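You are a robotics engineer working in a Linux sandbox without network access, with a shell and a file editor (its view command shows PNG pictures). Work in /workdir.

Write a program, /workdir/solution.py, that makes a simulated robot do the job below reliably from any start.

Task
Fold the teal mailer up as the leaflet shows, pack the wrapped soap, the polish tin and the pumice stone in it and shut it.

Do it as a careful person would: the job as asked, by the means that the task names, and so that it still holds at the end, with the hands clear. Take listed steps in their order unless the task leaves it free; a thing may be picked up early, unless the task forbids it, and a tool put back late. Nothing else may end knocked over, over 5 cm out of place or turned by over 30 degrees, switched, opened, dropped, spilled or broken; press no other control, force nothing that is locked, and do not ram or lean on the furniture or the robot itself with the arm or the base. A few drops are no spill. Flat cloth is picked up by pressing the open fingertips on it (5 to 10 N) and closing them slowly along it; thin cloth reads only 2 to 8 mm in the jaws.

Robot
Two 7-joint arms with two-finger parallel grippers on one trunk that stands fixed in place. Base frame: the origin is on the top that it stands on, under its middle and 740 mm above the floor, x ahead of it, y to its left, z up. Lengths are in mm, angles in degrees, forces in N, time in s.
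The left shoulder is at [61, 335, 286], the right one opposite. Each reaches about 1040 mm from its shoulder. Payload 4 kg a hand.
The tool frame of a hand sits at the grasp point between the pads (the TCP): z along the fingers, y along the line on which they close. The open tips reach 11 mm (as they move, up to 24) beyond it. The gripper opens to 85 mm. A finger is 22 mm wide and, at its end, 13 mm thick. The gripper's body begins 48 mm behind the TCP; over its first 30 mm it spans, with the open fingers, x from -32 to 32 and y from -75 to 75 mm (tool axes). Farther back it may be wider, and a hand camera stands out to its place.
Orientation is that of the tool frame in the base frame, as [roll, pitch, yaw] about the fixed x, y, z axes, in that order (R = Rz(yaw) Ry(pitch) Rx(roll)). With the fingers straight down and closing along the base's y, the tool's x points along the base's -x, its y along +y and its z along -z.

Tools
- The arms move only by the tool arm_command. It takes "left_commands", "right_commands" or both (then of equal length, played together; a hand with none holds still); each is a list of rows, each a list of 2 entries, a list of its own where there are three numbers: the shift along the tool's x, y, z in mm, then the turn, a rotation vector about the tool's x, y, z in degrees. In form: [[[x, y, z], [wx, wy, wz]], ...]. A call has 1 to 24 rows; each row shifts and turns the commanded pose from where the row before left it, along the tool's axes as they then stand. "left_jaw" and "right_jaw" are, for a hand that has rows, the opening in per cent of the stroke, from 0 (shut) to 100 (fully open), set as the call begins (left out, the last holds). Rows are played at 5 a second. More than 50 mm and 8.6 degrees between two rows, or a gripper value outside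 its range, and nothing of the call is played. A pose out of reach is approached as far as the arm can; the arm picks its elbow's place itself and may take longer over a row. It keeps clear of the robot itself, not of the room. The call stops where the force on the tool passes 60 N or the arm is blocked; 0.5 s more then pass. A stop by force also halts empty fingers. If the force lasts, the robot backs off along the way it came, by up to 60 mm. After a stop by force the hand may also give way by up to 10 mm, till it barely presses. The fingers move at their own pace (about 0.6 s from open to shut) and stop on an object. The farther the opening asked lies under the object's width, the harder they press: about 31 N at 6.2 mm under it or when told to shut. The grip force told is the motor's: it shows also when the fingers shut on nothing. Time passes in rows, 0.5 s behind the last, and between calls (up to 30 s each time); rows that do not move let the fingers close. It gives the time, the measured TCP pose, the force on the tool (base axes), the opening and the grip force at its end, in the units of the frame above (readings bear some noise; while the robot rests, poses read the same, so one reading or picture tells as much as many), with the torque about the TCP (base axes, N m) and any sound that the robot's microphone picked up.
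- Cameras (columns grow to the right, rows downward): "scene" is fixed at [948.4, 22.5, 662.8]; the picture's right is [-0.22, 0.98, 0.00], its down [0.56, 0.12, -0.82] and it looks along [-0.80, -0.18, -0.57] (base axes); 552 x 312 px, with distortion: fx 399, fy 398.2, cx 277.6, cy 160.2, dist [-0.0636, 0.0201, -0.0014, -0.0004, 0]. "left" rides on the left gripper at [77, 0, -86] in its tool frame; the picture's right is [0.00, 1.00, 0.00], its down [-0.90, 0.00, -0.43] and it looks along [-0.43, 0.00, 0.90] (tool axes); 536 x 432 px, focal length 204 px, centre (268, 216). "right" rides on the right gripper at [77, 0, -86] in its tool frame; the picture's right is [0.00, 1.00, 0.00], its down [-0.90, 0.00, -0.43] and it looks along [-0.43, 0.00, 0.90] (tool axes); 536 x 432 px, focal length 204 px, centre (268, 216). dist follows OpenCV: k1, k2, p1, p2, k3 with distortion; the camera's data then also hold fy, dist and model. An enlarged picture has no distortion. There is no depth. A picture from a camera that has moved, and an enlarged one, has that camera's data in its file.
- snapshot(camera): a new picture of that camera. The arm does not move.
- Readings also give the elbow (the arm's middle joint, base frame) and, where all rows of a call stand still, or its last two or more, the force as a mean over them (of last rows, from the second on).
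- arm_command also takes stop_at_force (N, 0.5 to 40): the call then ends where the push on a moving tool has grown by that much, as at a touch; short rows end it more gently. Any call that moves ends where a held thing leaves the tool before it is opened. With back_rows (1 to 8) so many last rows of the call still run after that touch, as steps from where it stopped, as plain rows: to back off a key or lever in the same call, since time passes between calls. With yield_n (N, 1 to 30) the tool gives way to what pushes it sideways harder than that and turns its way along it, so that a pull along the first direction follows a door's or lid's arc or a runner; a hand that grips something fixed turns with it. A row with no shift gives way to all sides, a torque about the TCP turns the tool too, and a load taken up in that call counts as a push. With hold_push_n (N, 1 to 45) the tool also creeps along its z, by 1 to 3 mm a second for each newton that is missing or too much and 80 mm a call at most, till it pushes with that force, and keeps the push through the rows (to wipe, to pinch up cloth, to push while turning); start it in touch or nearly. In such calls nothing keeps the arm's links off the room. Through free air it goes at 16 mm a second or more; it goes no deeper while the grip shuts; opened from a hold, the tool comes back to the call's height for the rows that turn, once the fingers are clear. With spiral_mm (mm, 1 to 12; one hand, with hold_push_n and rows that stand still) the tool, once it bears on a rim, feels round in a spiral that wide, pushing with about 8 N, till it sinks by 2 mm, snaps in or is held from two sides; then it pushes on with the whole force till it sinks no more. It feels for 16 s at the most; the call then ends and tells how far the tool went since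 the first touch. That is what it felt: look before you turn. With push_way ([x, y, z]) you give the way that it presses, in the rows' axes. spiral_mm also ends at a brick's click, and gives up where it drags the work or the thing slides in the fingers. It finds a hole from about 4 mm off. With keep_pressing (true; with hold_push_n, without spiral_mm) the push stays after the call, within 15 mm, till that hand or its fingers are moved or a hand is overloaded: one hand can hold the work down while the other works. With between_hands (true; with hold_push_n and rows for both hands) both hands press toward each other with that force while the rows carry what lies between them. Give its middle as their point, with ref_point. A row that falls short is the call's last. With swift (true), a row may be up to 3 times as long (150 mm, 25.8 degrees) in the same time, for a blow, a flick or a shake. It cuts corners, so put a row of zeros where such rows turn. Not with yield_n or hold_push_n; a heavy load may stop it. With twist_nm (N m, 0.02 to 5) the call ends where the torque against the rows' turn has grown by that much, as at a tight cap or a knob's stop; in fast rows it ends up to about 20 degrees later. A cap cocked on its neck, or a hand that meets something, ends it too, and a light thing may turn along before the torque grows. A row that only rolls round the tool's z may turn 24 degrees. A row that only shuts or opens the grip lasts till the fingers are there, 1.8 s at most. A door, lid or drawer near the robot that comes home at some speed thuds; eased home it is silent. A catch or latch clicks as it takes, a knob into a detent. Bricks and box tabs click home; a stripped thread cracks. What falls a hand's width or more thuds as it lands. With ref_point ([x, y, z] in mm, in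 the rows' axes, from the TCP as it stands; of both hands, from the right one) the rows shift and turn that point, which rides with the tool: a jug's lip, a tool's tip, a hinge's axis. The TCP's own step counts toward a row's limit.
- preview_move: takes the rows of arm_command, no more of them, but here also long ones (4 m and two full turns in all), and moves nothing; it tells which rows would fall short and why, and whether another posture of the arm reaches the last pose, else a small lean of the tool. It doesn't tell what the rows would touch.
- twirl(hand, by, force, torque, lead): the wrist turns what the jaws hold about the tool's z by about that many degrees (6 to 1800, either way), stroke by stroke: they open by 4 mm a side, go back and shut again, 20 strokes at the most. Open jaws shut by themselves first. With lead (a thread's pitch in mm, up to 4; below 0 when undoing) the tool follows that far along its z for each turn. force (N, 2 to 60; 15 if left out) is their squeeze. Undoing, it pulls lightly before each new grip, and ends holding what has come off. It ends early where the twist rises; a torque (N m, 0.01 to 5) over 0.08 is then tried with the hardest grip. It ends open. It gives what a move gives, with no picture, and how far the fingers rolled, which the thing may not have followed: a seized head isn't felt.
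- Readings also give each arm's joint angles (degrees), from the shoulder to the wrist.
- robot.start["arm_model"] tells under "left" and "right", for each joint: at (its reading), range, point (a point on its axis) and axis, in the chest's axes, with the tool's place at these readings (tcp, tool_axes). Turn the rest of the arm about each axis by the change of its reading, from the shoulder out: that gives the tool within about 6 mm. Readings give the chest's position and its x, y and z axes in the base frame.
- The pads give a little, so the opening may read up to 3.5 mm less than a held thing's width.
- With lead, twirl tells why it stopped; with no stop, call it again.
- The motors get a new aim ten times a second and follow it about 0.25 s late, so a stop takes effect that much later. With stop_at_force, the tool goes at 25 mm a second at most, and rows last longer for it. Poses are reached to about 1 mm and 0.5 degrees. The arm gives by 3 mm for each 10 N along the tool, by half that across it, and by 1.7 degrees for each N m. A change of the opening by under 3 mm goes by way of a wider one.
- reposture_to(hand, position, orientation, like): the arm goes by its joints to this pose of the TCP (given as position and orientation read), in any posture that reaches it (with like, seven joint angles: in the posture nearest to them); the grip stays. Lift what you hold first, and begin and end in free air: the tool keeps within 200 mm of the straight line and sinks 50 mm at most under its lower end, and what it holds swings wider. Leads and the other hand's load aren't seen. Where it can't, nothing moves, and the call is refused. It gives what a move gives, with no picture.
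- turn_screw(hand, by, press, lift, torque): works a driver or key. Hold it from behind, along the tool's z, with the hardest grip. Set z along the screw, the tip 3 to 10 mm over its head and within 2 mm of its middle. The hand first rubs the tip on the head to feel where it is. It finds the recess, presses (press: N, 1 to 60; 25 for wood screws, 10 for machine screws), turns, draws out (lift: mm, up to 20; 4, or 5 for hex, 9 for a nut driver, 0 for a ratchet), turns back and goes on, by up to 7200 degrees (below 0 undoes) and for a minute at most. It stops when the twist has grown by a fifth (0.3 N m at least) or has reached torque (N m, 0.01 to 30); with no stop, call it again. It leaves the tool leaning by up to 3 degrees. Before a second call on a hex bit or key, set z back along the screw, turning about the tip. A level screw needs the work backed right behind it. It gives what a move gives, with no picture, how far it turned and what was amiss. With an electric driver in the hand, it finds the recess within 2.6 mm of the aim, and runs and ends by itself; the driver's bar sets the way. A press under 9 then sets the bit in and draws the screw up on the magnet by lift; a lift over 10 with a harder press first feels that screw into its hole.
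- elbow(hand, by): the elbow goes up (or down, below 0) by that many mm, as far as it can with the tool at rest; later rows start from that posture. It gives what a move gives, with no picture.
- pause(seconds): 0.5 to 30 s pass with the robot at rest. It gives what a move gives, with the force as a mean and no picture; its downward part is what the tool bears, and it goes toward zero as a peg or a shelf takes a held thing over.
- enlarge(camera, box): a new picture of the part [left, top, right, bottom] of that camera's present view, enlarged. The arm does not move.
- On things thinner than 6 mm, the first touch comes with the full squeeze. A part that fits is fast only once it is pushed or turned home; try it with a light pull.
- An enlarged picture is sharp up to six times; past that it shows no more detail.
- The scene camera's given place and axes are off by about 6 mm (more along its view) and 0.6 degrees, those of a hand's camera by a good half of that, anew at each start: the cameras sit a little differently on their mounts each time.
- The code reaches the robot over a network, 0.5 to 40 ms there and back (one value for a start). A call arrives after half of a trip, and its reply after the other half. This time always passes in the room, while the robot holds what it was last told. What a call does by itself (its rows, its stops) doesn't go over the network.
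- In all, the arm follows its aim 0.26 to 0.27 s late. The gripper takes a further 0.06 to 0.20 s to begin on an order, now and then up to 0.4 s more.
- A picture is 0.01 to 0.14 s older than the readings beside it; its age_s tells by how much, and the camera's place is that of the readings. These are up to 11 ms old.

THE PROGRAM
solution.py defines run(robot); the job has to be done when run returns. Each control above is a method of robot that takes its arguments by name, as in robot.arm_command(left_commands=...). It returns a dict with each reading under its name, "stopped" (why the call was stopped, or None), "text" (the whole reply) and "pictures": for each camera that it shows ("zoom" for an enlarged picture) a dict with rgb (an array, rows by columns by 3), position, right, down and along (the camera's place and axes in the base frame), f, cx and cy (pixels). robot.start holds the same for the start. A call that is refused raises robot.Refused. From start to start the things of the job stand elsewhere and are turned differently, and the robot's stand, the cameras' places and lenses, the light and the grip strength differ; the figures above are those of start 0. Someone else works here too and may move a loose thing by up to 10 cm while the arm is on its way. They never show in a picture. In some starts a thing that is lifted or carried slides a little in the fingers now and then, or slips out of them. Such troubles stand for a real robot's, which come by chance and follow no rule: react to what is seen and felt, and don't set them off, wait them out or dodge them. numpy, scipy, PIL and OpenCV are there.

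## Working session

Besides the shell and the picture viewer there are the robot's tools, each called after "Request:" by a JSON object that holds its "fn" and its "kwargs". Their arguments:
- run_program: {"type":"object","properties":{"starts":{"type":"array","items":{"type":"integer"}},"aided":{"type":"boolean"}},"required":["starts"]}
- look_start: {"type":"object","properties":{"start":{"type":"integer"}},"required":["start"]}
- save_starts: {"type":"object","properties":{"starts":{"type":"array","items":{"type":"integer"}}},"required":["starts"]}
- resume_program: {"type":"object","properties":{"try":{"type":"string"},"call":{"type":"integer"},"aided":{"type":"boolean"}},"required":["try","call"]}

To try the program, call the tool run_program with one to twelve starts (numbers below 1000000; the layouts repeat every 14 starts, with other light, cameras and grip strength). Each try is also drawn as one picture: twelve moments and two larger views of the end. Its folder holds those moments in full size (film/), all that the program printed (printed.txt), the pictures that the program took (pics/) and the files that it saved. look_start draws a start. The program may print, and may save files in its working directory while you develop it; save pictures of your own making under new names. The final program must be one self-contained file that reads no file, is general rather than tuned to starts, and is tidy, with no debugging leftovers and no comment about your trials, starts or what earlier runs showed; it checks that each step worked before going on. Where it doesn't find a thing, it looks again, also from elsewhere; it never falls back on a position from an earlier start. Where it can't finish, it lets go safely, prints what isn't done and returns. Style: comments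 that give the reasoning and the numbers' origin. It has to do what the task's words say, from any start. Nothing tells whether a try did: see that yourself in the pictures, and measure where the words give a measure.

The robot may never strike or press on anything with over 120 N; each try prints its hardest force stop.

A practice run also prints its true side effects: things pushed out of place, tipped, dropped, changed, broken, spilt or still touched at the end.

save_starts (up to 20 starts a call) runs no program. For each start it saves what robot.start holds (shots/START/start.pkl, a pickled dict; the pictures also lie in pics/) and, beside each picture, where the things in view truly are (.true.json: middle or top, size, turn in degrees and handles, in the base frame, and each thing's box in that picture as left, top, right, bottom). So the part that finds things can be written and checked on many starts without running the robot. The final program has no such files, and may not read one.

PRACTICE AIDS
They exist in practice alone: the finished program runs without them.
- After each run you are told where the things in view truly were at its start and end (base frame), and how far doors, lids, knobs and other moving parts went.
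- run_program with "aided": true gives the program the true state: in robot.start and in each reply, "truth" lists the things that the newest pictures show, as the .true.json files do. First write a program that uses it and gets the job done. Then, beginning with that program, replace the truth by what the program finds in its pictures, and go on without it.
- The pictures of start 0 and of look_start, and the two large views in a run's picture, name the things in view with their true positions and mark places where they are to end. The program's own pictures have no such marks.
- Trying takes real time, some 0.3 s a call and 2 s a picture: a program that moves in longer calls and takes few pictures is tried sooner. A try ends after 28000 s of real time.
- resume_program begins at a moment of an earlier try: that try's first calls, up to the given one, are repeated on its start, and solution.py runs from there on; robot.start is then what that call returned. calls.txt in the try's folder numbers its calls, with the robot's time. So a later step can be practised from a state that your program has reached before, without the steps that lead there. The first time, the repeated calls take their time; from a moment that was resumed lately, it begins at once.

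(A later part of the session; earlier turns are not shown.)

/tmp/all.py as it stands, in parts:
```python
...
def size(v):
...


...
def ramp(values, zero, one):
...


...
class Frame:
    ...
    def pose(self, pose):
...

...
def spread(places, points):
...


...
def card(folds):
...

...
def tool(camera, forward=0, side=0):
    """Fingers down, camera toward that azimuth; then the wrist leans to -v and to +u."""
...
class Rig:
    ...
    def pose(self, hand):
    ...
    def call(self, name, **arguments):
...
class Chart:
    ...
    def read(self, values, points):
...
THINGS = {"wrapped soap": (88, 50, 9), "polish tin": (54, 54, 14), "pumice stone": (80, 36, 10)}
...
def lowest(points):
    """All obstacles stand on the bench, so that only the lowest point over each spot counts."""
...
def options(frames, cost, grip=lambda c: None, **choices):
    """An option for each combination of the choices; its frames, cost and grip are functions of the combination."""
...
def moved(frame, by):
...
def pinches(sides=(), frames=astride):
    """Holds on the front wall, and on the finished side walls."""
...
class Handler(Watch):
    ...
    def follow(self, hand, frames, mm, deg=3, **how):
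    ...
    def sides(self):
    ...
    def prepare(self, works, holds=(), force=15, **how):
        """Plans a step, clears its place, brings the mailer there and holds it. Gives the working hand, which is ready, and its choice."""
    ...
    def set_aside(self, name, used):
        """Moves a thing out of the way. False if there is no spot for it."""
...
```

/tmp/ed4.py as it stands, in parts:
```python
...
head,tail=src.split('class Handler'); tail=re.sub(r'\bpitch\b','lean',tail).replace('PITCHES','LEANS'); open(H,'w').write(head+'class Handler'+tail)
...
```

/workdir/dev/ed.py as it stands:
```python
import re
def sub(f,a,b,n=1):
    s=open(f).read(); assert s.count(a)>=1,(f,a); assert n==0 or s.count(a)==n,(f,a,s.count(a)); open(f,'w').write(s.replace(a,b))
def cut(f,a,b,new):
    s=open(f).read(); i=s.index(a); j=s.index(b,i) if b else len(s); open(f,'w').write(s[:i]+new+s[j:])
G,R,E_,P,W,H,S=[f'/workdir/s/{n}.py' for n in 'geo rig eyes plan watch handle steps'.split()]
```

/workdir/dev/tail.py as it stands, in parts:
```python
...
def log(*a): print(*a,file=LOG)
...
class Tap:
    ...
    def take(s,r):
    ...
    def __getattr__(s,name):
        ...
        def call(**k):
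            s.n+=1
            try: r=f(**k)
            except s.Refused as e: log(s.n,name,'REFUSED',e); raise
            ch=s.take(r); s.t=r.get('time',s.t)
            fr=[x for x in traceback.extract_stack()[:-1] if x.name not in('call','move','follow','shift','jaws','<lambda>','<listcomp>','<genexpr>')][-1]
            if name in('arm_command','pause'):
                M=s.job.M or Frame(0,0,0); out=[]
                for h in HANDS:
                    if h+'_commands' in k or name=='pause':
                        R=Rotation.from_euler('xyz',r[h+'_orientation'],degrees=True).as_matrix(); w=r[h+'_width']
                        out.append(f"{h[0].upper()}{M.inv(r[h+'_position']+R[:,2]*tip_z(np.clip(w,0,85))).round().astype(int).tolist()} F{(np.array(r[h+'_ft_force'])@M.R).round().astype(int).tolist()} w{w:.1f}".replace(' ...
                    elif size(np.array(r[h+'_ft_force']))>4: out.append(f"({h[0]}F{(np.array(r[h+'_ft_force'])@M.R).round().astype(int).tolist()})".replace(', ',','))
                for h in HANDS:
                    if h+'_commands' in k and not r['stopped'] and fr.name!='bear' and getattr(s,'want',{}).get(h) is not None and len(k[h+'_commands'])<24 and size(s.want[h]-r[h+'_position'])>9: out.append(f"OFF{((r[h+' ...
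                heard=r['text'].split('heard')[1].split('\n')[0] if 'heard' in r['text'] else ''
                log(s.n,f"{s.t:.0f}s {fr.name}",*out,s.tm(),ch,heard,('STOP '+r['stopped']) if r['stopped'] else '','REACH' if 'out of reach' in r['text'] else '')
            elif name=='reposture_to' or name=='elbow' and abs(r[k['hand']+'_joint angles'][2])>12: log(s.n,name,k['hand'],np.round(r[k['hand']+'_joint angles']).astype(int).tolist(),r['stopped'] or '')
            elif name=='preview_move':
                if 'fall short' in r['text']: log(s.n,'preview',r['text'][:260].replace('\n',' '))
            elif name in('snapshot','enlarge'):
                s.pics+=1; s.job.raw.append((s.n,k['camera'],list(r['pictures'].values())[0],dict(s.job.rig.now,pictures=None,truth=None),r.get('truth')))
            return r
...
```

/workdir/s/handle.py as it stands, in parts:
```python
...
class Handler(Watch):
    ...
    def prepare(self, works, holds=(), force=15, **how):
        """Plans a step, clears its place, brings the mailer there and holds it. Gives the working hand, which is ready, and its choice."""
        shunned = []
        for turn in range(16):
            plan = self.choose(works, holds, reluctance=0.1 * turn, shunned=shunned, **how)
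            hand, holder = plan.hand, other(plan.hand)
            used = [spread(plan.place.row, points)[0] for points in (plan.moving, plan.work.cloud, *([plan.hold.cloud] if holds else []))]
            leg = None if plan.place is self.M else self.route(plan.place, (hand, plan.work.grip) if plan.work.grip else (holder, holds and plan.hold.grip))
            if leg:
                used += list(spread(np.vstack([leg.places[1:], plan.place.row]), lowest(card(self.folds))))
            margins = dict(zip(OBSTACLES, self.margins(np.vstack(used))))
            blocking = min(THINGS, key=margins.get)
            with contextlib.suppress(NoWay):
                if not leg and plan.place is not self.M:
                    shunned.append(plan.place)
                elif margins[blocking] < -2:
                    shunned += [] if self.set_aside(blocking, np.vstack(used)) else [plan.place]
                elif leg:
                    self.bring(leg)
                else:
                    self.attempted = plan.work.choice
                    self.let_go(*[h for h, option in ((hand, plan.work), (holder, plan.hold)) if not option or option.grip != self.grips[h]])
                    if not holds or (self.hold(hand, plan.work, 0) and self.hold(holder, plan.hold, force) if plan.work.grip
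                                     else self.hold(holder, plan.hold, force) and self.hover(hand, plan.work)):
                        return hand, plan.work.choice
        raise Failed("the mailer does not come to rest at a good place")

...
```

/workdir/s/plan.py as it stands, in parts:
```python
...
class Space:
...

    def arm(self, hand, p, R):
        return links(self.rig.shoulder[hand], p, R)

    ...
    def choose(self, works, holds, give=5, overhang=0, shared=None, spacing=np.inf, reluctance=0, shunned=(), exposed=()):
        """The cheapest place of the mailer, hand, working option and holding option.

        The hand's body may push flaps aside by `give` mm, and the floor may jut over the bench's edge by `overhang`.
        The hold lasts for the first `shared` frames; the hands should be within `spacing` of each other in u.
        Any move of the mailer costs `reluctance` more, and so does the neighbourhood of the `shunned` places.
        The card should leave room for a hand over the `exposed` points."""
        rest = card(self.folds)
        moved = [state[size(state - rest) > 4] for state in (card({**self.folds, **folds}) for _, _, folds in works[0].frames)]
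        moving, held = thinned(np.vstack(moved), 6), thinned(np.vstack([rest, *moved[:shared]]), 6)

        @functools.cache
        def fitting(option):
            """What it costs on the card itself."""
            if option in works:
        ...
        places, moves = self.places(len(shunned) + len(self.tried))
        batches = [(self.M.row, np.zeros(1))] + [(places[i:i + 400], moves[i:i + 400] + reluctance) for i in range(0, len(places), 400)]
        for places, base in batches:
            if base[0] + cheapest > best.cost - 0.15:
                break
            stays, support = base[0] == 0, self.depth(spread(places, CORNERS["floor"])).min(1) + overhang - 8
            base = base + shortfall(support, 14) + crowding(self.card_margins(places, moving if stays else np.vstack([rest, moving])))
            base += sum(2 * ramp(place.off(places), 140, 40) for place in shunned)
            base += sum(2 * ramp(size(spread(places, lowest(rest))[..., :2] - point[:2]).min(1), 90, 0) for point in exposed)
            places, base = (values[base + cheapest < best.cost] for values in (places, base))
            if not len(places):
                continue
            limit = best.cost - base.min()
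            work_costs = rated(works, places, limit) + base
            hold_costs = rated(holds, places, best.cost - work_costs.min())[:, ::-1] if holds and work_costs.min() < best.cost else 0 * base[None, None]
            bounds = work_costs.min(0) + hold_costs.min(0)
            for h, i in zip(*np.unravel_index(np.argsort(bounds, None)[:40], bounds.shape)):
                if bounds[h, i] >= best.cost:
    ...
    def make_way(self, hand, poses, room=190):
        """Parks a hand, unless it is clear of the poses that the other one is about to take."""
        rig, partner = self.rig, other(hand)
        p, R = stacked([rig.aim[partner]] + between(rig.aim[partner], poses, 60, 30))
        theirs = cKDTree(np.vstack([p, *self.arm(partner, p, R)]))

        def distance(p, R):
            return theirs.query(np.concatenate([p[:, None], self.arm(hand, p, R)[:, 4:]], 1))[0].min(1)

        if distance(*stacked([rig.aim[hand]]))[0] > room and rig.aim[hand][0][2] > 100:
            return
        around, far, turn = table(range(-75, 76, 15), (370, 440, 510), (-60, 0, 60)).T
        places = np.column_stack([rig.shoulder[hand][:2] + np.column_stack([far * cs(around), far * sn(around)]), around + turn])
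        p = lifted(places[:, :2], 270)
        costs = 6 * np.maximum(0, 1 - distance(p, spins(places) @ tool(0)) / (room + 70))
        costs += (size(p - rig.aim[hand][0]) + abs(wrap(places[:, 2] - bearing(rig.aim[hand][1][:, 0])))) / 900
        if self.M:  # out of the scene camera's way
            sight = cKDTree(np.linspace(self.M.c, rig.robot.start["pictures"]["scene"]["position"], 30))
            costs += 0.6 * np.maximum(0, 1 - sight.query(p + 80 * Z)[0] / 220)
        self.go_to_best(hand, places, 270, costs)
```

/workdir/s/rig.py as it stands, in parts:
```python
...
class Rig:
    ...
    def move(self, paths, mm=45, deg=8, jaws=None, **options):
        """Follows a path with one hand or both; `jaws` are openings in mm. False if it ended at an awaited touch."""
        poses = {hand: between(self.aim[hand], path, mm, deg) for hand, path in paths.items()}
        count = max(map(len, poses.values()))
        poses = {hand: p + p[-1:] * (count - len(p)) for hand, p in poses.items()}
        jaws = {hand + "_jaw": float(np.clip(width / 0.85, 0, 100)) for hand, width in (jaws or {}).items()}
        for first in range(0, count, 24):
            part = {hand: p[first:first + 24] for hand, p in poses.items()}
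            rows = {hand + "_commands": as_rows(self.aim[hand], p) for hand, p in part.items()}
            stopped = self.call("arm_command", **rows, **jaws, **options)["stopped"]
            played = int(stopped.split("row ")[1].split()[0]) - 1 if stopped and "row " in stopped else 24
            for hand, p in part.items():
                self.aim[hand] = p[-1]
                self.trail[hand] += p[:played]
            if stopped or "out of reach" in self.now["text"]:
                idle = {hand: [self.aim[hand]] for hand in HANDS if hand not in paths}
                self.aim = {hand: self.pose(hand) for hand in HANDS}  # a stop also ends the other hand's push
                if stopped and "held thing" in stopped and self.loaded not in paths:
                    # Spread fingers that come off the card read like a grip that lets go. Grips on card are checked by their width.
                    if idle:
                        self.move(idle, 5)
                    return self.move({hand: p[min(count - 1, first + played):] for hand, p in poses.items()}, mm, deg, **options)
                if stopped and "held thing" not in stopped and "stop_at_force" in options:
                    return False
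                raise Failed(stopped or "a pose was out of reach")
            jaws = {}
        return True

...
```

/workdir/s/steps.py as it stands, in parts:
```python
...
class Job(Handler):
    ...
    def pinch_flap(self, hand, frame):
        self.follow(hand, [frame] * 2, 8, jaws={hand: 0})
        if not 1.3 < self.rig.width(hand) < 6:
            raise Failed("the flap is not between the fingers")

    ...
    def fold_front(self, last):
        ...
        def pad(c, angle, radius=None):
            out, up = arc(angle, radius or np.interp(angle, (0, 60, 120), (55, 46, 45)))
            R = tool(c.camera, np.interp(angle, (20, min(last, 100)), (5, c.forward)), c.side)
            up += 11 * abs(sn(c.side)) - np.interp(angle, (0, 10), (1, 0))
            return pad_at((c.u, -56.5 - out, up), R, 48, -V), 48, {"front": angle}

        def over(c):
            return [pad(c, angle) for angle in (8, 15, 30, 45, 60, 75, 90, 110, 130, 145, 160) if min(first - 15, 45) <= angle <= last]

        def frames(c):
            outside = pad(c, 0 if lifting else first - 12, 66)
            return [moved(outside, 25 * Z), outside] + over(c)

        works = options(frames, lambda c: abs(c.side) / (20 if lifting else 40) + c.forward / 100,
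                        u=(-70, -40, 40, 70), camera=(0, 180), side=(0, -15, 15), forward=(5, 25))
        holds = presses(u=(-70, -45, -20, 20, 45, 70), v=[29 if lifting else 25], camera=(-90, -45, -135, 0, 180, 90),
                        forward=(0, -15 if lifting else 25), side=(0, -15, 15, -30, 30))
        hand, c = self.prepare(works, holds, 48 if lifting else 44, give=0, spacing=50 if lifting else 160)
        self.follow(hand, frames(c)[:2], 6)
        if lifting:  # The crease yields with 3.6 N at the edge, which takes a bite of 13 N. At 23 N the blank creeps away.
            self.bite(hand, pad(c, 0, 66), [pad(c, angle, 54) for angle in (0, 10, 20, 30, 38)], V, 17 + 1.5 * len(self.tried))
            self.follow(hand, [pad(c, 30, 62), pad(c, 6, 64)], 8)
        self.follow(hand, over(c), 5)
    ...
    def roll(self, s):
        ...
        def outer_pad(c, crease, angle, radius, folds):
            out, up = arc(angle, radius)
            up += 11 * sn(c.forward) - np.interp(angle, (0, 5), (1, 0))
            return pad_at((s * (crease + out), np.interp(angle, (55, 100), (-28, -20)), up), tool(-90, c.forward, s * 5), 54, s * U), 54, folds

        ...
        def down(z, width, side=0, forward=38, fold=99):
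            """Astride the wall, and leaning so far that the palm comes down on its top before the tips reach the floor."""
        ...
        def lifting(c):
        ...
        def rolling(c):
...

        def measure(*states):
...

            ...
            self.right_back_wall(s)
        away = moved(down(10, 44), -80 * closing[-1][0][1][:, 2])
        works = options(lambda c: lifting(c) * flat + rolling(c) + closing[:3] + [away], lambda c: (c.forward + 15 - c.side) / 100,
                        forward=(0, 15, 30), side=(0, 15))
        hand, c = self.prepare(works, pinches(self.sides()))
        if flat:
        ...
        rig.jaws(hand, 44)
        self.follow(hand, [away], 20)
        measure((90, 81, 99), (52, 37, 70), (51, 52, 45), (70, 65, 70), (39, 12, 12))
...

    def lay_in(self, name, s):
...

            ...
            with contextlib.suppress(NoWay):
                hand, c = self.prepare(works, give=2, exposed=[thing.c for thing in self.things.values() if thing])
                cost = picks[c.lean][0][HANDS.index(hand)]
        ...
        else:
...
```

View /workdir/runs/076_start16/film.png

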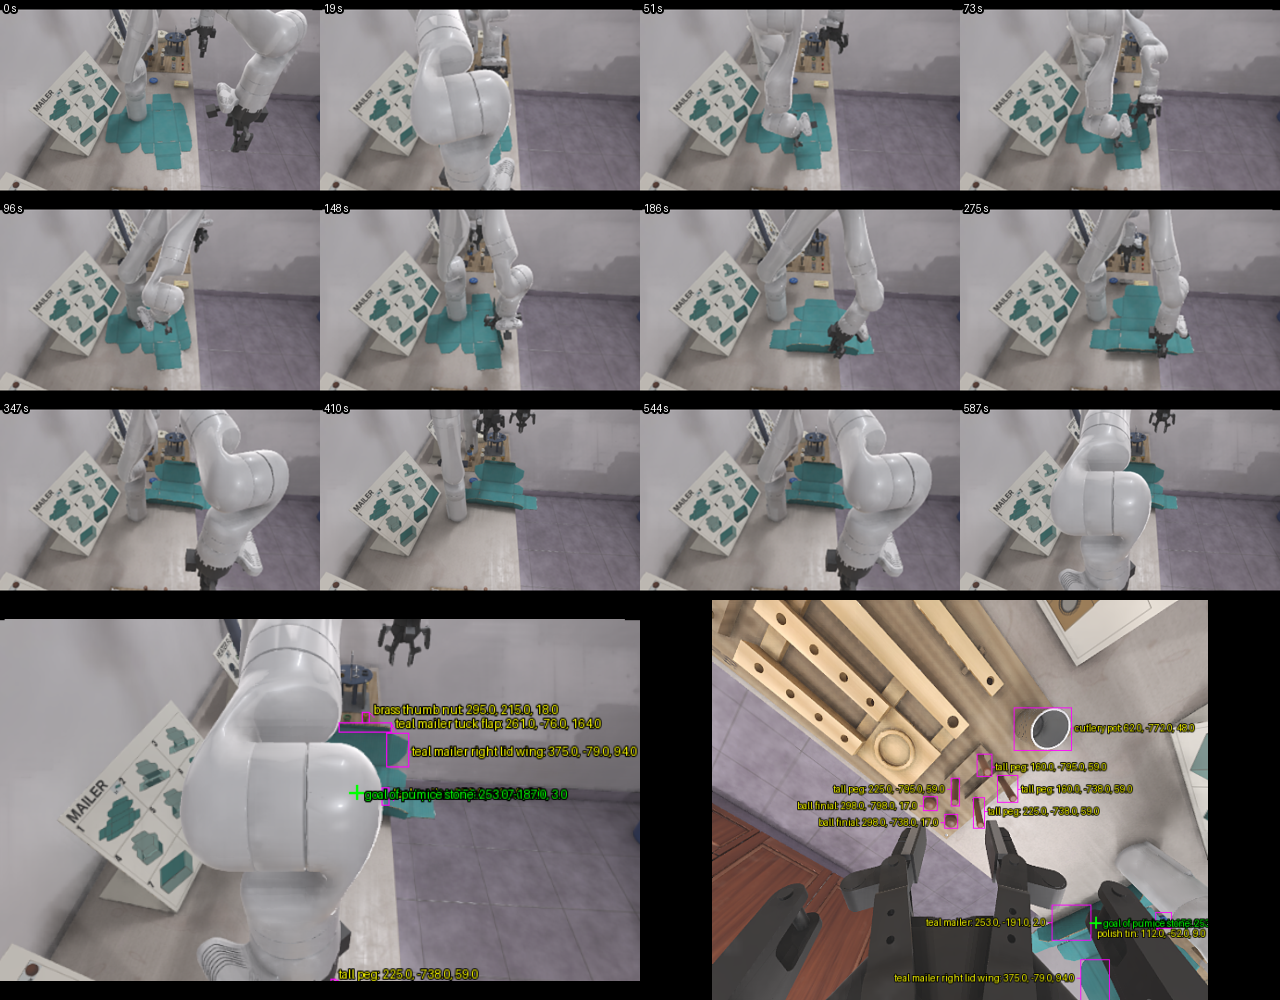

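```bash
cd /workdir && awk '/=== 7 /{f=1} f' runs/076_start16/log.txt | grep -vE " (travel|draw_near|settle|bear|take|elbow|let_go|withdraw) |^[0-9]+ (elbow|preview)" | cut -c1-175 | head -24; echo; awk '/=== 2 /{f=1} /=== 5 /{f=0} f' runs/076_start6/log.txt | grep -vE " (travel|draw_near|settle|bear|take|elbow|let_go|withdraw|pick|put|set_down) |^[0-9]+ (elbow|preview)|see " | cut -c1-150 | head -70; grep -B5 "FAILED a pose" runs/076_start6/log.txt | cut -c1-200
```

```text
=== 7 fold the back wall call 344 t 410 cpu 63
   plan 1.35 at [ 251.4 -191.8   -5. ] stay left [s=-1 cam=0 sid=0] hold [u=70 v=-56.5 cam=0 for=0 sid=30] 1.3s
   look#349 [ 251.3 -192.    -4.9] dM=[0, 1],-0.1 share 0.94 fw=72/69 rfe=-8/-8 lfe=-9/-8 bw=35/34 l=33/32 tf=68/66 rlw=2/0 0.2s
   look#362 [ 251.4 -193.    -4.5] dM=[1, 1],-0.5 share 0.96 fw=94/90 rfe=-9/-8 lfe=-9/-8 bw=33/35 l=32/31 tf=69/66 rlw=2/0 0.1s
363 436s fold_back L[-117,54,121] F[-1,0,1] w59.9 dM=[0, 0],-0.5 llw=0 l=38   
364 437s pinch_flap L[-117,65,124] F[-2,6,8] w6.4 (rF[1,-5,0]) dM=[0, -2],0.5 l=30 bw=68   
FAILED the flap is not between the fingers
414 reposture_to right [56, -1, -4, 106, 0, 75, 62] 
   look#416 [ 252.  -192.2   -4.1] dM=[0, 1],-0.9 share 0.93 fw=73/69 rfe=-9/-8 lfe=-9/-8 bw=40/40 l=33/32 tf=69/66 rlw=2/0 5.0s
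=== 8 fold the back wall call 416 t 488 cpu 70
   plan 1.20 at [ 252.  -192.2   -4.1] stay left [s=-1 cam=180 sid=15] hold [u=70 v=-56.5 cam=0 for=0 sid=30] 1.1s
   look#422 [ 251.8 -192.6   -4. ] dM=[0, 2],-1.0 share 0.94 fw=72/69 rfe=-8/-8 lfe=-9/-8 bw=41/40 l=32/32 tf=69/66 rlw=2/0 0.2s
   look#434 [ 252.4 -194.    -3.7] dM=[1, 1],-0.3 share 0.95 fw=93/90 rfe=-9/-8 lfe=-8/-8 bw=40/39 l=29/31 tf=71/66 rlw=2/0 0.2s
435 513s fold_back L[-117,54,121] F[0,1,0] w60.1 dM=[0, 0],-0.3 l=39   
436 514s pinch_flap L[-118,65,124] F[-1,5,5] w6.0 (rF[2,-3,3]) dM=[0, -2],0.7 l=32   
FAILED the flap is not between the fingers
   look#491 [ 252.8 -192.4   -3.3] dM=[0, 1],-0.7 share 0.92 fw=73/69 rfe=-9/-8 lfe=-9/-8 bw=40/40 l=33/32 tf=69/65 rlw=1/0 6.6s

=== 2 lift the front wall call 45 t 40 cpu 5
   plan 3.33 at [ 194.4 -126.8   27.9]  right [u=70 cam=0 sid=0 for=25] hold [u=70 v=29 cam=-45 for=-15 sid=0] 2.6s
   look#60 [ 165.4 -125.4   27.7] dM=[-2, -1],0.3 share 0.94 0.1s
66 72s bring L[-25,-29,3] F[-5,5,24] w0.0 OFF[-7, -4, 13] dM=[22, -20],1.3    
   look#69 [ 195.9 -131.4   28.8] dM=[-2, -1],0.2 share 0.92 0.1s
   plan 1.50 at [ 195.9 -131.4   28.8] stay right [u=70 cam=0 sid=0 for=25] hold [u=70 v=29 cam=-135 for=-15 sid=0] 2.5s
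   look#75 [ 195.9 -132.1   28.9] dM=[-2, 0],0.1 share 0.93 0.1s
   look#90 [ 196.  -133.1   28.7] dM=[-2, 0],0.3 share 0.93 0.1s
91 97s fold_front (lF[0,10,44]) R[73,-98,1] F[1,0,1] w48.6 dM=[-2, 0],0.3    
92 98s bite (lF[0,11,45]) R[73,-98,1] F[1,1,0] w48.6 lean[0.2 5.2] dM=[-2, 0],0.3    
93 101s bite (lF[0,10,45]) R[74,-92,1] F[-1,-18,2] w50.4 lean[0.1 4.4] dM=[-2, 0],0.3    
94 102s bite (lF[0,2,6]) R[74,-91,3] F[1,0,0] w47.7 lean[0.1 4.3] dM=[-2, 2],0.3   STOP stopped in row 3 (right hand): the held thing left the tool; t
95 103s bite L[70,28,4] F[1,12,52] w0.0 lean[  0.3 -15.8] OFF[0, -2, 21] dM=[-2, 2],0.3    
96 108s bite (lF[0,12,50]) R[70,-76,39] F[0,0,0] w47.7 lean[ 0.1 14.2] dM=[-2, 2],0.3    
97 110s fold_front (lF[0,11,51]) R[69,-96,9] F[-1,1,0] w47.7 dM=[-2, 2],0.3    
98 113s fold_front (lF[0,12,50]) R[69,-59,52] F[0,-1,1] w47.7 dM=[-2, 2],0.3    
99 117s fold_front L[70,27,4] F[1,12,50] w0.0 R[69,-59,52] F[0,0,0] w47.7 dM=[-2, 2],0.3    
100 120s fold_front (lF[0,10,51]) R[70,-94,81] F[1,0,0] w47.7 dM=[-2, 2],0.3    
   look#103 [ 194.7 -131.6   28.9] dM=[-2, 0],0.1 share 0.93 fw=-1/0 0.1s
FAILED it did not hold
   look#146 [ 193.6 -131.5   28.9] dM=[-1, 0],0.1 share 0.97 fw=1/0 7.0s
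=== 3 lift the front wall call 146 t 158 cpu 19
   plan 1.89 at [ 193.6 -131.5   28.9] stay right [u=70 cam=0 sid=0 for=5] hold [u=45 v=29 cam=180 for=-15 sid=-30] 3.4s
   look#156 [ 195.2 -130.8   28.9] dM=[-2, 0],0.1 share 0.94 fw=0/0 0.1s
   look#169 [ 194.9 -131.1   28.8] dM=[-2, 0],0.2 share 0.93 fw=-0/0 0.1s
170 186s fold_front (lF[0,11,46]) R[68,-98,1] F[-1,1,3] w47.9 dM=[-2, 0],0.2    
171 188s bite (lF[-1,11,47]) R[68,-97,1] F[0,1,3] w47.9 lean[-0.2  5.2] dM=[-2, 0],0.2    
172 190s bite (lF[0,10,46]) R[69,-93,0] F[-2,-18,3] w50.8 lean[0.  4.7] dM=[-2, 0],0.2    
173 191s bite (lF[0,10,48]) R[69,-93,0] F[-3,-22,0] w50.6 lean[-0.2  4.9] dM=[-2, 0],0.2    
174 192s bite (lF[-1,3,5]) R[69,-92,5] F[0,1,0] w48.3 lean[-0.1  4.7] dM=[-3, 2],0.2   STOP stopped in row 5 (right hand): the held thing left the too
175 194s bite L[45,27,8] F[1,11,54] w0.0 lean[ 30.5 -13.6] OFF[0, -2, 24] dM=[-3, 2],0.2    
176 199s bite (lF[0,12,53]) R[71,-74,36] F[0,0,-1] w47.6 lean[0.2 5.6] dM=[-2, 0],0.2    
177 200s fold_front (lF[1,11,54]) R[71,-96,9] F[0,0,0] w47.6 dM=[-2, 0],0.2    
178 204s fold_front (lF[0,11,54]) R[70,-57,44] F[-1,0,0] w47.6 dM=[-2, 0],0.2    
179 207s fold_front L[45,27,8] F[1,10,53] w0.0 R[70,-57,44] F[1,0,0] w47.6 dM=[-2, 0],0.2    
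180 210s fold_front (lF[-1,11,54]) R[69,-91,81] F[0,0,0] w47.6 dM=[-2, 0],0.2    
   look#183 [ 193.8 -130.4   29.2] dM=[-2, 0],-0.2 share 0.93 fw=-0/0 0.1s
FAILED it did not hold
222 reposture_to right [60, 6, -4, 109, 0, 65, 0] 
   look#229 [ 192.7 -130.3   29.2] dM=[-1, 0],-0.2 share 0.97 fw=1/0 5.5s
=== 4 lift the front wall call 229 t 258 cpu 28
   plan 2.90 at [ 192.7 -130.3   29.2] stay right [u=70 cam=0 sid=0 for=5] hold [u=45 v=29 cam=180 for=-15 sid=-15] 2.2s
   look#241 [ 194.1 -129.5   29.2] dM=[-3, 0],-0.2 share 0.94 fw=-0/0 0.1s
   look#254 [ 194. -130.   29.] dM=[-2, 0],-0.0 share 0.93 fw=-0/0 0.1s
255 285s fold_front (lF[3,10,46]) R[71,-97,1] F[-1,0,0] w47.6 dM=[-2, 0],-0.0    
256 286s bite (lF[4,10,47]) R[72,-97,1] F[0,0,-1] w47.6 lean[0.2 5.3] dM=[-2, 0],-0.0    
257 288s bite (lF[2,9,47]) R[72,-92,2] F[0,-17,3] w50.5 lean[0.3 4.2] dM=[-2, 0],-0.0    
258 289s bite (lF[3,12,47]) R[72,-91,2] F[0,-23,4] w51.5 lean[0.4 4.2] dM=[-2, 0],-0.0    
259 294s bite (lF[3,11,48]) R[73,-78,38] F[-1,-19,9] w51.4 lean[0.3 4.4] dM=[-2, 1],-0.0 fw=38   
260 295s fold_front (lF[3,12,47]) R[71,-94,7] F[1,1,-1] w48.1 dM=[-2, 0],-0.0 fw=13   
261 299s fold_front (lF[4,11,48]) R[71,-56,43] F[-1,-4,2] w49.0 dM=[-2, 0],-0.0 fw=66   
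262 302s fold_front L[40,30,5] F[3,10,47] w0.0 R[71,-56,43] F[0,-4,1] w49.0 dM=[-2, 0],-0.0    
263 305s fold_front (lF[4,11,47]) R[71,-92,80] F[-1,-1,-1] w47.7 dM=[-2, 0],-0.0 fw=35   
   look#266 [ 192.5 -129.4   29.1] dM=[-1, 0],-0.1 share 0.94 fw=36/35 0.1s
943 1243s pinch_flap L[-123,66,132] F[6,-3,0] w3.0 (rF[-2,0,15]) dM=[-4, 1],1.6 llw=20 bw=88 l=-14   
944 1246s ease L[-87,46,137] F[-6,3,0] w2.8 (rF[3,0,14]) dM=[1, 2],-0.4,tilt1 llw=99 bw=91   
945 1250s ease L[-27,80,110] F[-1,0,1] w39.8 (rF[2,1,12]) dM=[1, 3],-1.4 l=-34 llw=172 bw=87   
946 1252s fold_wing L[-27,79,110] F[1,-1,2] w39.8 R[35,-55,28] F[2,1,12] w3.3 dM=[1, 3],-1.4    
947 1257s fold_wing L[-88,23,202] F[0,0,0] w39.8 (rF[1,1,12]) dM=[1, 3],-1.4 llw=101 bw=85   REACH
FAILED a pose was out of reach
```

```bash
cd /workdir; grep -n -A32 "^def tip_z" s/geo.py; grep -n -B1 -A14 "^def tool\|^def tips_at" s/geo.py | head -50
```

```text
208:def tip_z(width):
209-    """How far the tips reach beyond the TCP: they swing on 57 mm links."""
210-    return np.sqrt(57.15 ** 2 - (width / 2 - 5.5) ** 2) - 32.9
211-
212-
213-def tool(camera, forward=0, side=0):
214-    """Fingers down, camera toward that azimuth; then the wrist leans to -v and to +u."""
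215-    x = heading(camera)
216-    return rot(U, forward) @ rot(V, side) @ np.column_stack([x, np.cross(-Z, x), -Z])
217-
218-
219-def tips_at(point, R, width):
220-    """The pose that puts the middle between the fingertips on a point."""
221-    return np.asarray(point, float) - R[:, 2] * tip_z(width), R
222-
223-
224-def pad_at(point, R, width, toward):
225-    """The pose that puts the tip of one pad, the one on the side `toward`, on a point."""
226-    return tips_at(np.asarray(point, float) - R[:, 1] * np.sign(R[:, 1] @ toward) * width / 2, R, width)
227-
228-
229-FINGERS = 8  # so many of the hull's boxes are the fingers
230-
231-
232-def hull(width):
233-    """The hand as boxes (x0, x1, y0, y1, z0, z1) in the tool frame, measured in pictures of it."""
234-    h, t = width / 2, tip_z(width)
235-    half = [(-11, 11, h, h + 6, t - 37, t), (-11, 11, h, h + 15, t - 44, t - 7),
236-            (-11, 11, h, h + 21, t - 44, t - 20), (-11, 11, h, h + 27, t - 44, t - 33),
237-            (-11, 11, h + 10, h + 31, t - 57, t - 44), (-15, 15, 0.6 * h + 2, h + 13, -48, t - 44),
238-            (-19, 19, 0, 0.6 * h + 20, -70, -48), (-16, 16, 57, 75, -92, -35), (-14, 14, 30, 60, -92, -78)]
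239-    boxes = [b for x0, x1, y0, y1, z0, z1 in half for b in ((x0, x1, y0, y1, z0, z1), (x0, x1, -y1, -y0, z0, z1))]
240-    return np.array(boxes + [(-30, 30, -30, 30, -75, -48), (-38, 38, -38, 38, -150, -75), (-58, -38, -14, 14, -115, -75),
212-
213:def tool(camera, forward=0, side=0):
214-    """Fingers down, camera toward that azimuth; then the wrist leans to -v and to +u."""
215-    x = heading(camera)
216-    return rot(U, forward) @ rot(V, side) @ np.column_stack([x, np.cross(-Z, x), -Z])
217-
218-
219:def tips_at(point, R, width):
220-    """The pose that puts the middle between the fingertips on a point."""
221-    return np.asarray(point, float) - R[:, 2] * tip_z(width), R
222-
223-
224-def pad_at(point, R, width, toward):
225-    """The pose that puts the tip of one pad, the one on the side `toward`, on a point."""
226-    return tips_at(np.asarray(point, float) - R[:, 1] * np.sign(R[:, 1] @ toward) * width / 2, R, width)
227-
228-
229-FINGERS = 8  # so many of the hull's boxes are the fingers
230-
231-
232-def hull(width):
233-    """The hand as boxes (x0, x1, y0, y1, z0, z1) in the tool frame, measured in pictures of it."""
```

```bash
cd /workdir && python3 - <<'EOF'
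exec(open('dev/ed.py').read())
sub(S,'''        away = moved(down(10, 44), -80 * closing[-1][0][1][:, 2])
        works = options(lambda c: lifting(c) * flat + rolling(c) + closing[:3] + [away], lambda c: (c.forward + 15 - c.side) / 100,
                        forward=(0, 15, 30), side=(0, 15))
''','''        works = options(lambda c: lifting(c) * flat + rolling(c) + closing[:3] + [down(80, 44)], lambda c: (c.forward + 15 - c.side) / 100,
                        forward=(0, 15, 30), side=(0, 15))
''')
sub(S,'self.follow(hand, [away], 20)','self.follow(hand, [down(80, 44)], 20)')
sub(S,'tool(-90, c.forward, s * 5), 54','tool(-90, c.forward, s * 7), 54')
sub(S,'''            R = tool(c.camera, np.interp(angle, (20, min(last, 100)), (5, c.forward)), c.side)
''','''            R = tool(c.camera, np.interp(angle, (20, min(last, 100)), (7, c.forward)), c.side)  # 7 degrees keep the other finger off the card
''')
sub(S,'forward=(5, 25))','forward=(7, 25))')
sub(P,'and rig.aim[hand][0][2] > 100:','and rig.aim[hand][0][2] > 240:')
sub(P,'''"""Parks a hand, unless it is clear of the poses that the other one is about to take."""''','''"""Parks a hand above the lid's height, clear of the poses that the other one is about to take."""''')
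sub(R,'''            if stopped or "out of reach" in self.now["text"]:
''','''            if stopped or "out of reach" in self.now["text"] and any(size(self.pose(hand)[0] - self.aim[hand][0]) > 5 for hand in paths):
''')
s=open('dev/tail.py').read()
s=s.replace("'REACH' if 'out of reach' in r['text'] else ''","'REACH '+r['text'].split('as far as the arm can')[-1].split('\\n')[0][:110] if 'out of reach' in r['text'] else ''")
s=s.replace("'jaws','<lambda>'","'jaws','draw_near','<lambda>'")
open('dev/tail.py','w').write(s)
EOF
./simall "2 075_start16:4" "13 6" | cut -c1-250;  grep -E "^===|plan |FAILED" runs/076_start6/log.txt runs/076_start5/log.txt -h | cut -c1-100 | awk '/^===/{printf "\n%s", substr($0,5,28)} /plan/{printf " %s%s",$2,($0~/stay/?"":"*")} /FAILED/{printf " %s",$0}'; cat sm
```

```text
== layout 2 [ 203. -387.   98.]
  lift the front wall    2.12 l 3s
  fold the back wall     0.86 l 16s stone->[190, -50] carryR(0.6)->[276, -290, 0] carryR(-0.2)->[258, -204, -5]
Could not roll the first side wall: the mailer does not come to rest at a good place
  ll the first side wall 14.56 r 88s carryR(0.6)->[340, -315, 75] carryL(0.4)->[238, -170, 0]  soap->False  soap->False  soap->False  soap->False  soap->False  soap->False  soap->False  soap->False  s
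  ll the first side wall 5.73 r 22s  soap->False  soap->False  soap->False carryL(0.0)->[244, -161, -2]
  cpu 176 robot 723
== layout 075_start16:4 [ 193. -390.  102.]
  fold the back wall     2.21 l 12s carryR(0.7)->[296, -261, 0] carryR(0.1)->[252, -248, 11]
  ll the first side wall 1.09 l 11s  soap->[10, -610] carryR(0.5)->[322, -237, 90] carryR(-0.2)->[283, -190, 90] carryR(0.0)->[284, -310, 90]
  cpu 63 robot 625
== layout 13 [ 270. -368.   89.]
  pack the polish tin    2.02 r 1s
  pack the pumice stone  0.30 l 2s stone->[110, -130]
  cpu 60 robot 653
== layout 6 [ 164. -127.   28.]
  raise the back wall    0.86 r 20s  soap->[190, 250] carryL(0.7)->[206, -107, 120] carryL(0.0)->[302, -67, 135]
  cpu 80 robot 690

1 find the mailer and the go
2 lift the front wall call 4 3.33* 1.50 FAILED it did not hold
3 lift the front wall call 1 1.89 FAILED it did not hold
4 lift the front wall call 2 2.90
5 fold the front wall call 2 1.83
6 raise the back wall call 3 2.86* 1.76* 1.54* 0.82
7 fold the back wall call 39 0.94* 0.30
8 fold the first front ear c 1.03* 0.33
9 fold the first back ear ca 2.61* 2.67* 1.18
10 roll the first side wall  0.27 2.30* 1.49
11 fold the second front ear 1.02* 0.10
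12 fold the second back ear  1.34
13 roll the second side wall 0.54
14 pack the wrapped soap cal 1.50
15 push the wrapped soap asi 0.00
16 pack the polish tin call  0.41
17 push the polish tin aside 0.00
18 pack the pumice stone cal 0.55
19 fold the first wing call  1.38* 0.62
20 fold the second wing call 1.23* 0.46 FAILED a pose was out of reach
21 fold the tuck flap call 9 0.62
22 shut the lid call 1024 t  0.86* 0.40
1 find the mailer and the go
2 lift the front wall call 4 2.69
3 fold the front wall call 7 1.27
4 raise the back wall call 1 1.43* 0.59
5 fold the back wall call 13 0.59* 0.21
6 fold the first front ear c 0.91* 0.35
7 fold the first back ear ca 1.41* 0.93
8 roll the first side wall c 0.10 1.26
9 fold the second front ear  1.05* 0.23
10 fold the second back ear  1.64
11 roll the second side wall 0.78
12 pack the wrapped soap cal 0.66
13 push the wrapped soap asi 0.11
14 pack the polish tin call  1.14
15 push the polish tin aside 0.46
16 pack the pumice stone cal 6.24 0.24
17 fold the first wing call  1.25* 0.47
18 fold the second wing call 1.17* 0.74
19 fold the tuck flap call 6 0.45
20 shut the lid call 693 t 9 0.73#!/bin/bash
# sm RUN... : summary of attempts, failures and big forces
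for r in "$@"; do echo "## $r"; awk '/^===/{k=$2; name=$0; sub(/ call.*/,"",name); sub(/=== /,"",name)} /^FAILED/{print name " :: " $0} /packed \(/{pk=$0} {if(match($0,/ F\[[-0-9,]*\]/)&&$3!="bear"&&$3!="bring"&&$3!="bite"){split(substr($0,RSTART+3,RLENGTH-4),f,","); m=sqrt(f[1]^2+f[2]^2+f[3]^2); if(m>mx[name]){mx[name]=m; ln[name]=$1" "$3}}} END{for(n in mx) if(mx[n]>24 && n!~/front wall|back wall/) print "   force",n,int(mx[n]),ln[n]; print pk}' runs/$r/log.txt | cut -c1-190; done
```

```bash
cd /workdir && python3 - <<'EOF'
exec(open('dev/ed.py').read())
sub(P,'''            base += sum(2 * ramp(size(spread(places, lowest(rest))[..., :2] - point[:2]).min(1), 90, 0) for point in exposed)
''','''            base += sum((3 if name in exposed else 0.5) * self.cover(places, name) for name in THINGS if self.things[name])
''')
sub(P,'''        The card should leave room for a hand over the `exposed` points."""''','''        The card had better not cover the goods, least of all the `exposed` ones."""''')
sub(P,'''    def arm(self, hand, p, R):''','''    def cover(self, places, name):
        """From 0 to 1: how much the raised card is in the way of a hand that comes for a thing."""
        points = card(self.folds)
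        raised = spread(places, lowest(points[points[:, 2] > 25]))
        return ramp(size(raised[..., :2] - self.things[name].c[:2]).min(1, initial=999), 90, 0)

    def arm(self, hand, p, R):''')
sub(S,'exposed=[thing.c for thing in self.things.values() if thing])','exposed=[name])')
sub(H,'''                    shunned += [] if self.set_aside(blocking, np.vstack(used)) else [plan.place]
''','''                    if self.set_aside(blocking, np.vstack(used)):
                        continue
                    if self.cover(self.M.row, blocking)[0] > 0.4 and "exposed" not in how:
                        self.prepare(pinches(self.sides()), exposed=[blocking])
                    else:
                        shunned.append(plan.place)
''')
open('sm2','w').write('''#!/bin/bash
for r in "$@"; do echo; echo "## $r"; grep -E "^===|plan |FAILED" runs/$r/log.txt | cut -c1-100 | awk '/^===/{s=$0; sub(/ call.*/,"",s); sub(/=== /,"",s); gsub(/ the /," ",s); printf " | %s", s} /plan/{printf " %.1f%s",$2,($0~/stay/?"":"*")} /FAILED/{printf " %s",$0}'; done; echo
''')
EOF
chmod +x sm2; ./simall "2 0" "13 7" | cut -c1-250; cat /tmp/oA | cut -c1-200 | head -16; awk '/=== 16 /{f=1} /=== 17 /{f=0} f' runs/076_start5/log.txt | grep -E "plan|see|lies" | cut -c1-120
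```

```text
== layout 2 [ 203. -387.   98.]
  lift the front wall    2.12 l 3s
  fold the back wall     2.22 l 17s stone->[190, -50] carryR(0.6)->[276, -290, 0] carryR(-0.2)->[258, -204, -5]
  ll the first side wall 1.09 l 15s carryR(0.2)->[313, -459, 105] carryR(-0.2)->[248, -458, 120]  soap->[30, -610] carryR(0.7)->[287, -435, 120] carryR(0.0)->[288, -315, 90]
  cpu 73 robot 693
== layout 0 [ 136. -167.   48.]
  fold the front wall    1.68 r 8s  soap->[150, 230] carryL(0.2)->[196, -137, 48]
  cpu 70 robot 671
== layout 13 [ 270. -368.   89.]
  pack the polish tin    2.02 r 1s
  pack the pumice stone  0.33 l 2s stone->[110, -130]
  cpu 63 robot 653
== layout 7 [ 166. -194.   46.]
  fold the front wall    2.14 r 5s carryL(0.2)->[226, -179, 46]
  raise the back wall    0.94 r 20s stone->[230, 150] carryL(0.7)->[254, -152, 105] carryL(0.0)->[312, -75, 135]
  old the first back ear 1.65 r 33s carryL(1.8)->[246, -178, 75]  soap->[70, 150] carryL(0.1)->[285, -47, -45]
  cpu 88 robot 726
== layout 2 [ 203. -387.   98.]
  lift the front wall    2.12 l 3s
  fold the front wall    1.36 l 2s
  raise the back wall    1.31 r 12s carryR(0.7)->[261, -458, 75] carryR(0.0)->[274, -482, 0]
  fold the back wall     2.22 l 17s stone->[190, -50] carryR(0.6)->[276, -290, 0] carryR(-0.2)->[258, -204, -5]
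  ld the first front ear 0.32 l 5s carryR(0.6)->[314, -339, 75] carryR(0.0)->[288, -387, 90]
  old the first back ear 1.43 l 3s
  ll the first side wall 1.09 l 15s carryR(0.2)->[313, -459, 105] carryR(-0.2)->[248, -458, 120]  soap->[30, -610] carryR(0.7)->[287, -435, 120] carryR(0.0)->[288, -315, 90]
  ld the second back ear 1.43 r 3s
  pack the wrapped soap  1.18 r 2s carryL(0.0)->[289, -195, 90]
  the wrapped soap aside 0.00 r 0s carryR(0.2)->[274, -458, 90]
  pack the polish tin    1.50 r 0s
  fold the first wing    0.80 l 2s carryR(0.2)->[277, -170, 90]
  fold the second wing   0.50 l 3s carryR(0.2)->[238, -146, 0]
  fold the tuck flap     0.77 r 3s carryR(0.1)->[251, -170, 75]
  shut the lid           0.55 l 1s carryL(0.2)->[251, -170, 90]
   plan 6.24 at [288.6 -76.8 179.9] stay left [lea=(0, 0) tur=90] hold [None] 0.0s
   see pumice stone [  5. 234.  25.] true [4.0, 232.0, 9.0] -155.0
   see pumice stone [  4. 234.  26.] true [4.0, 232.0, 9.0] -155.0
   plan 0.24 at [288.6 -76.8 179.9] stay right [lea=(0, 0) tur=-90] hold [None] 0.0s
   see pumice stone [ 49. 172.   1.] true [48.0, 171.0, 9.0] -180.0
   see pumice stone [ 50. 171.   1.] true [48.0, 171.0, 9.0] -180.0
   see pumice stone [286.5 -85.9  90. ] true [286.0, -84.0, 12.0] 89.0
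   lies [  1.1   5.3 -90. ]
```

```bash
cd /workdir && sed -i 's/if not 1.3 < self.rig.width(hand) < 6:/if not 1.3 < self.rig.width(hand) < 8:/' s/steps.py && ./b
```

```text
built
```

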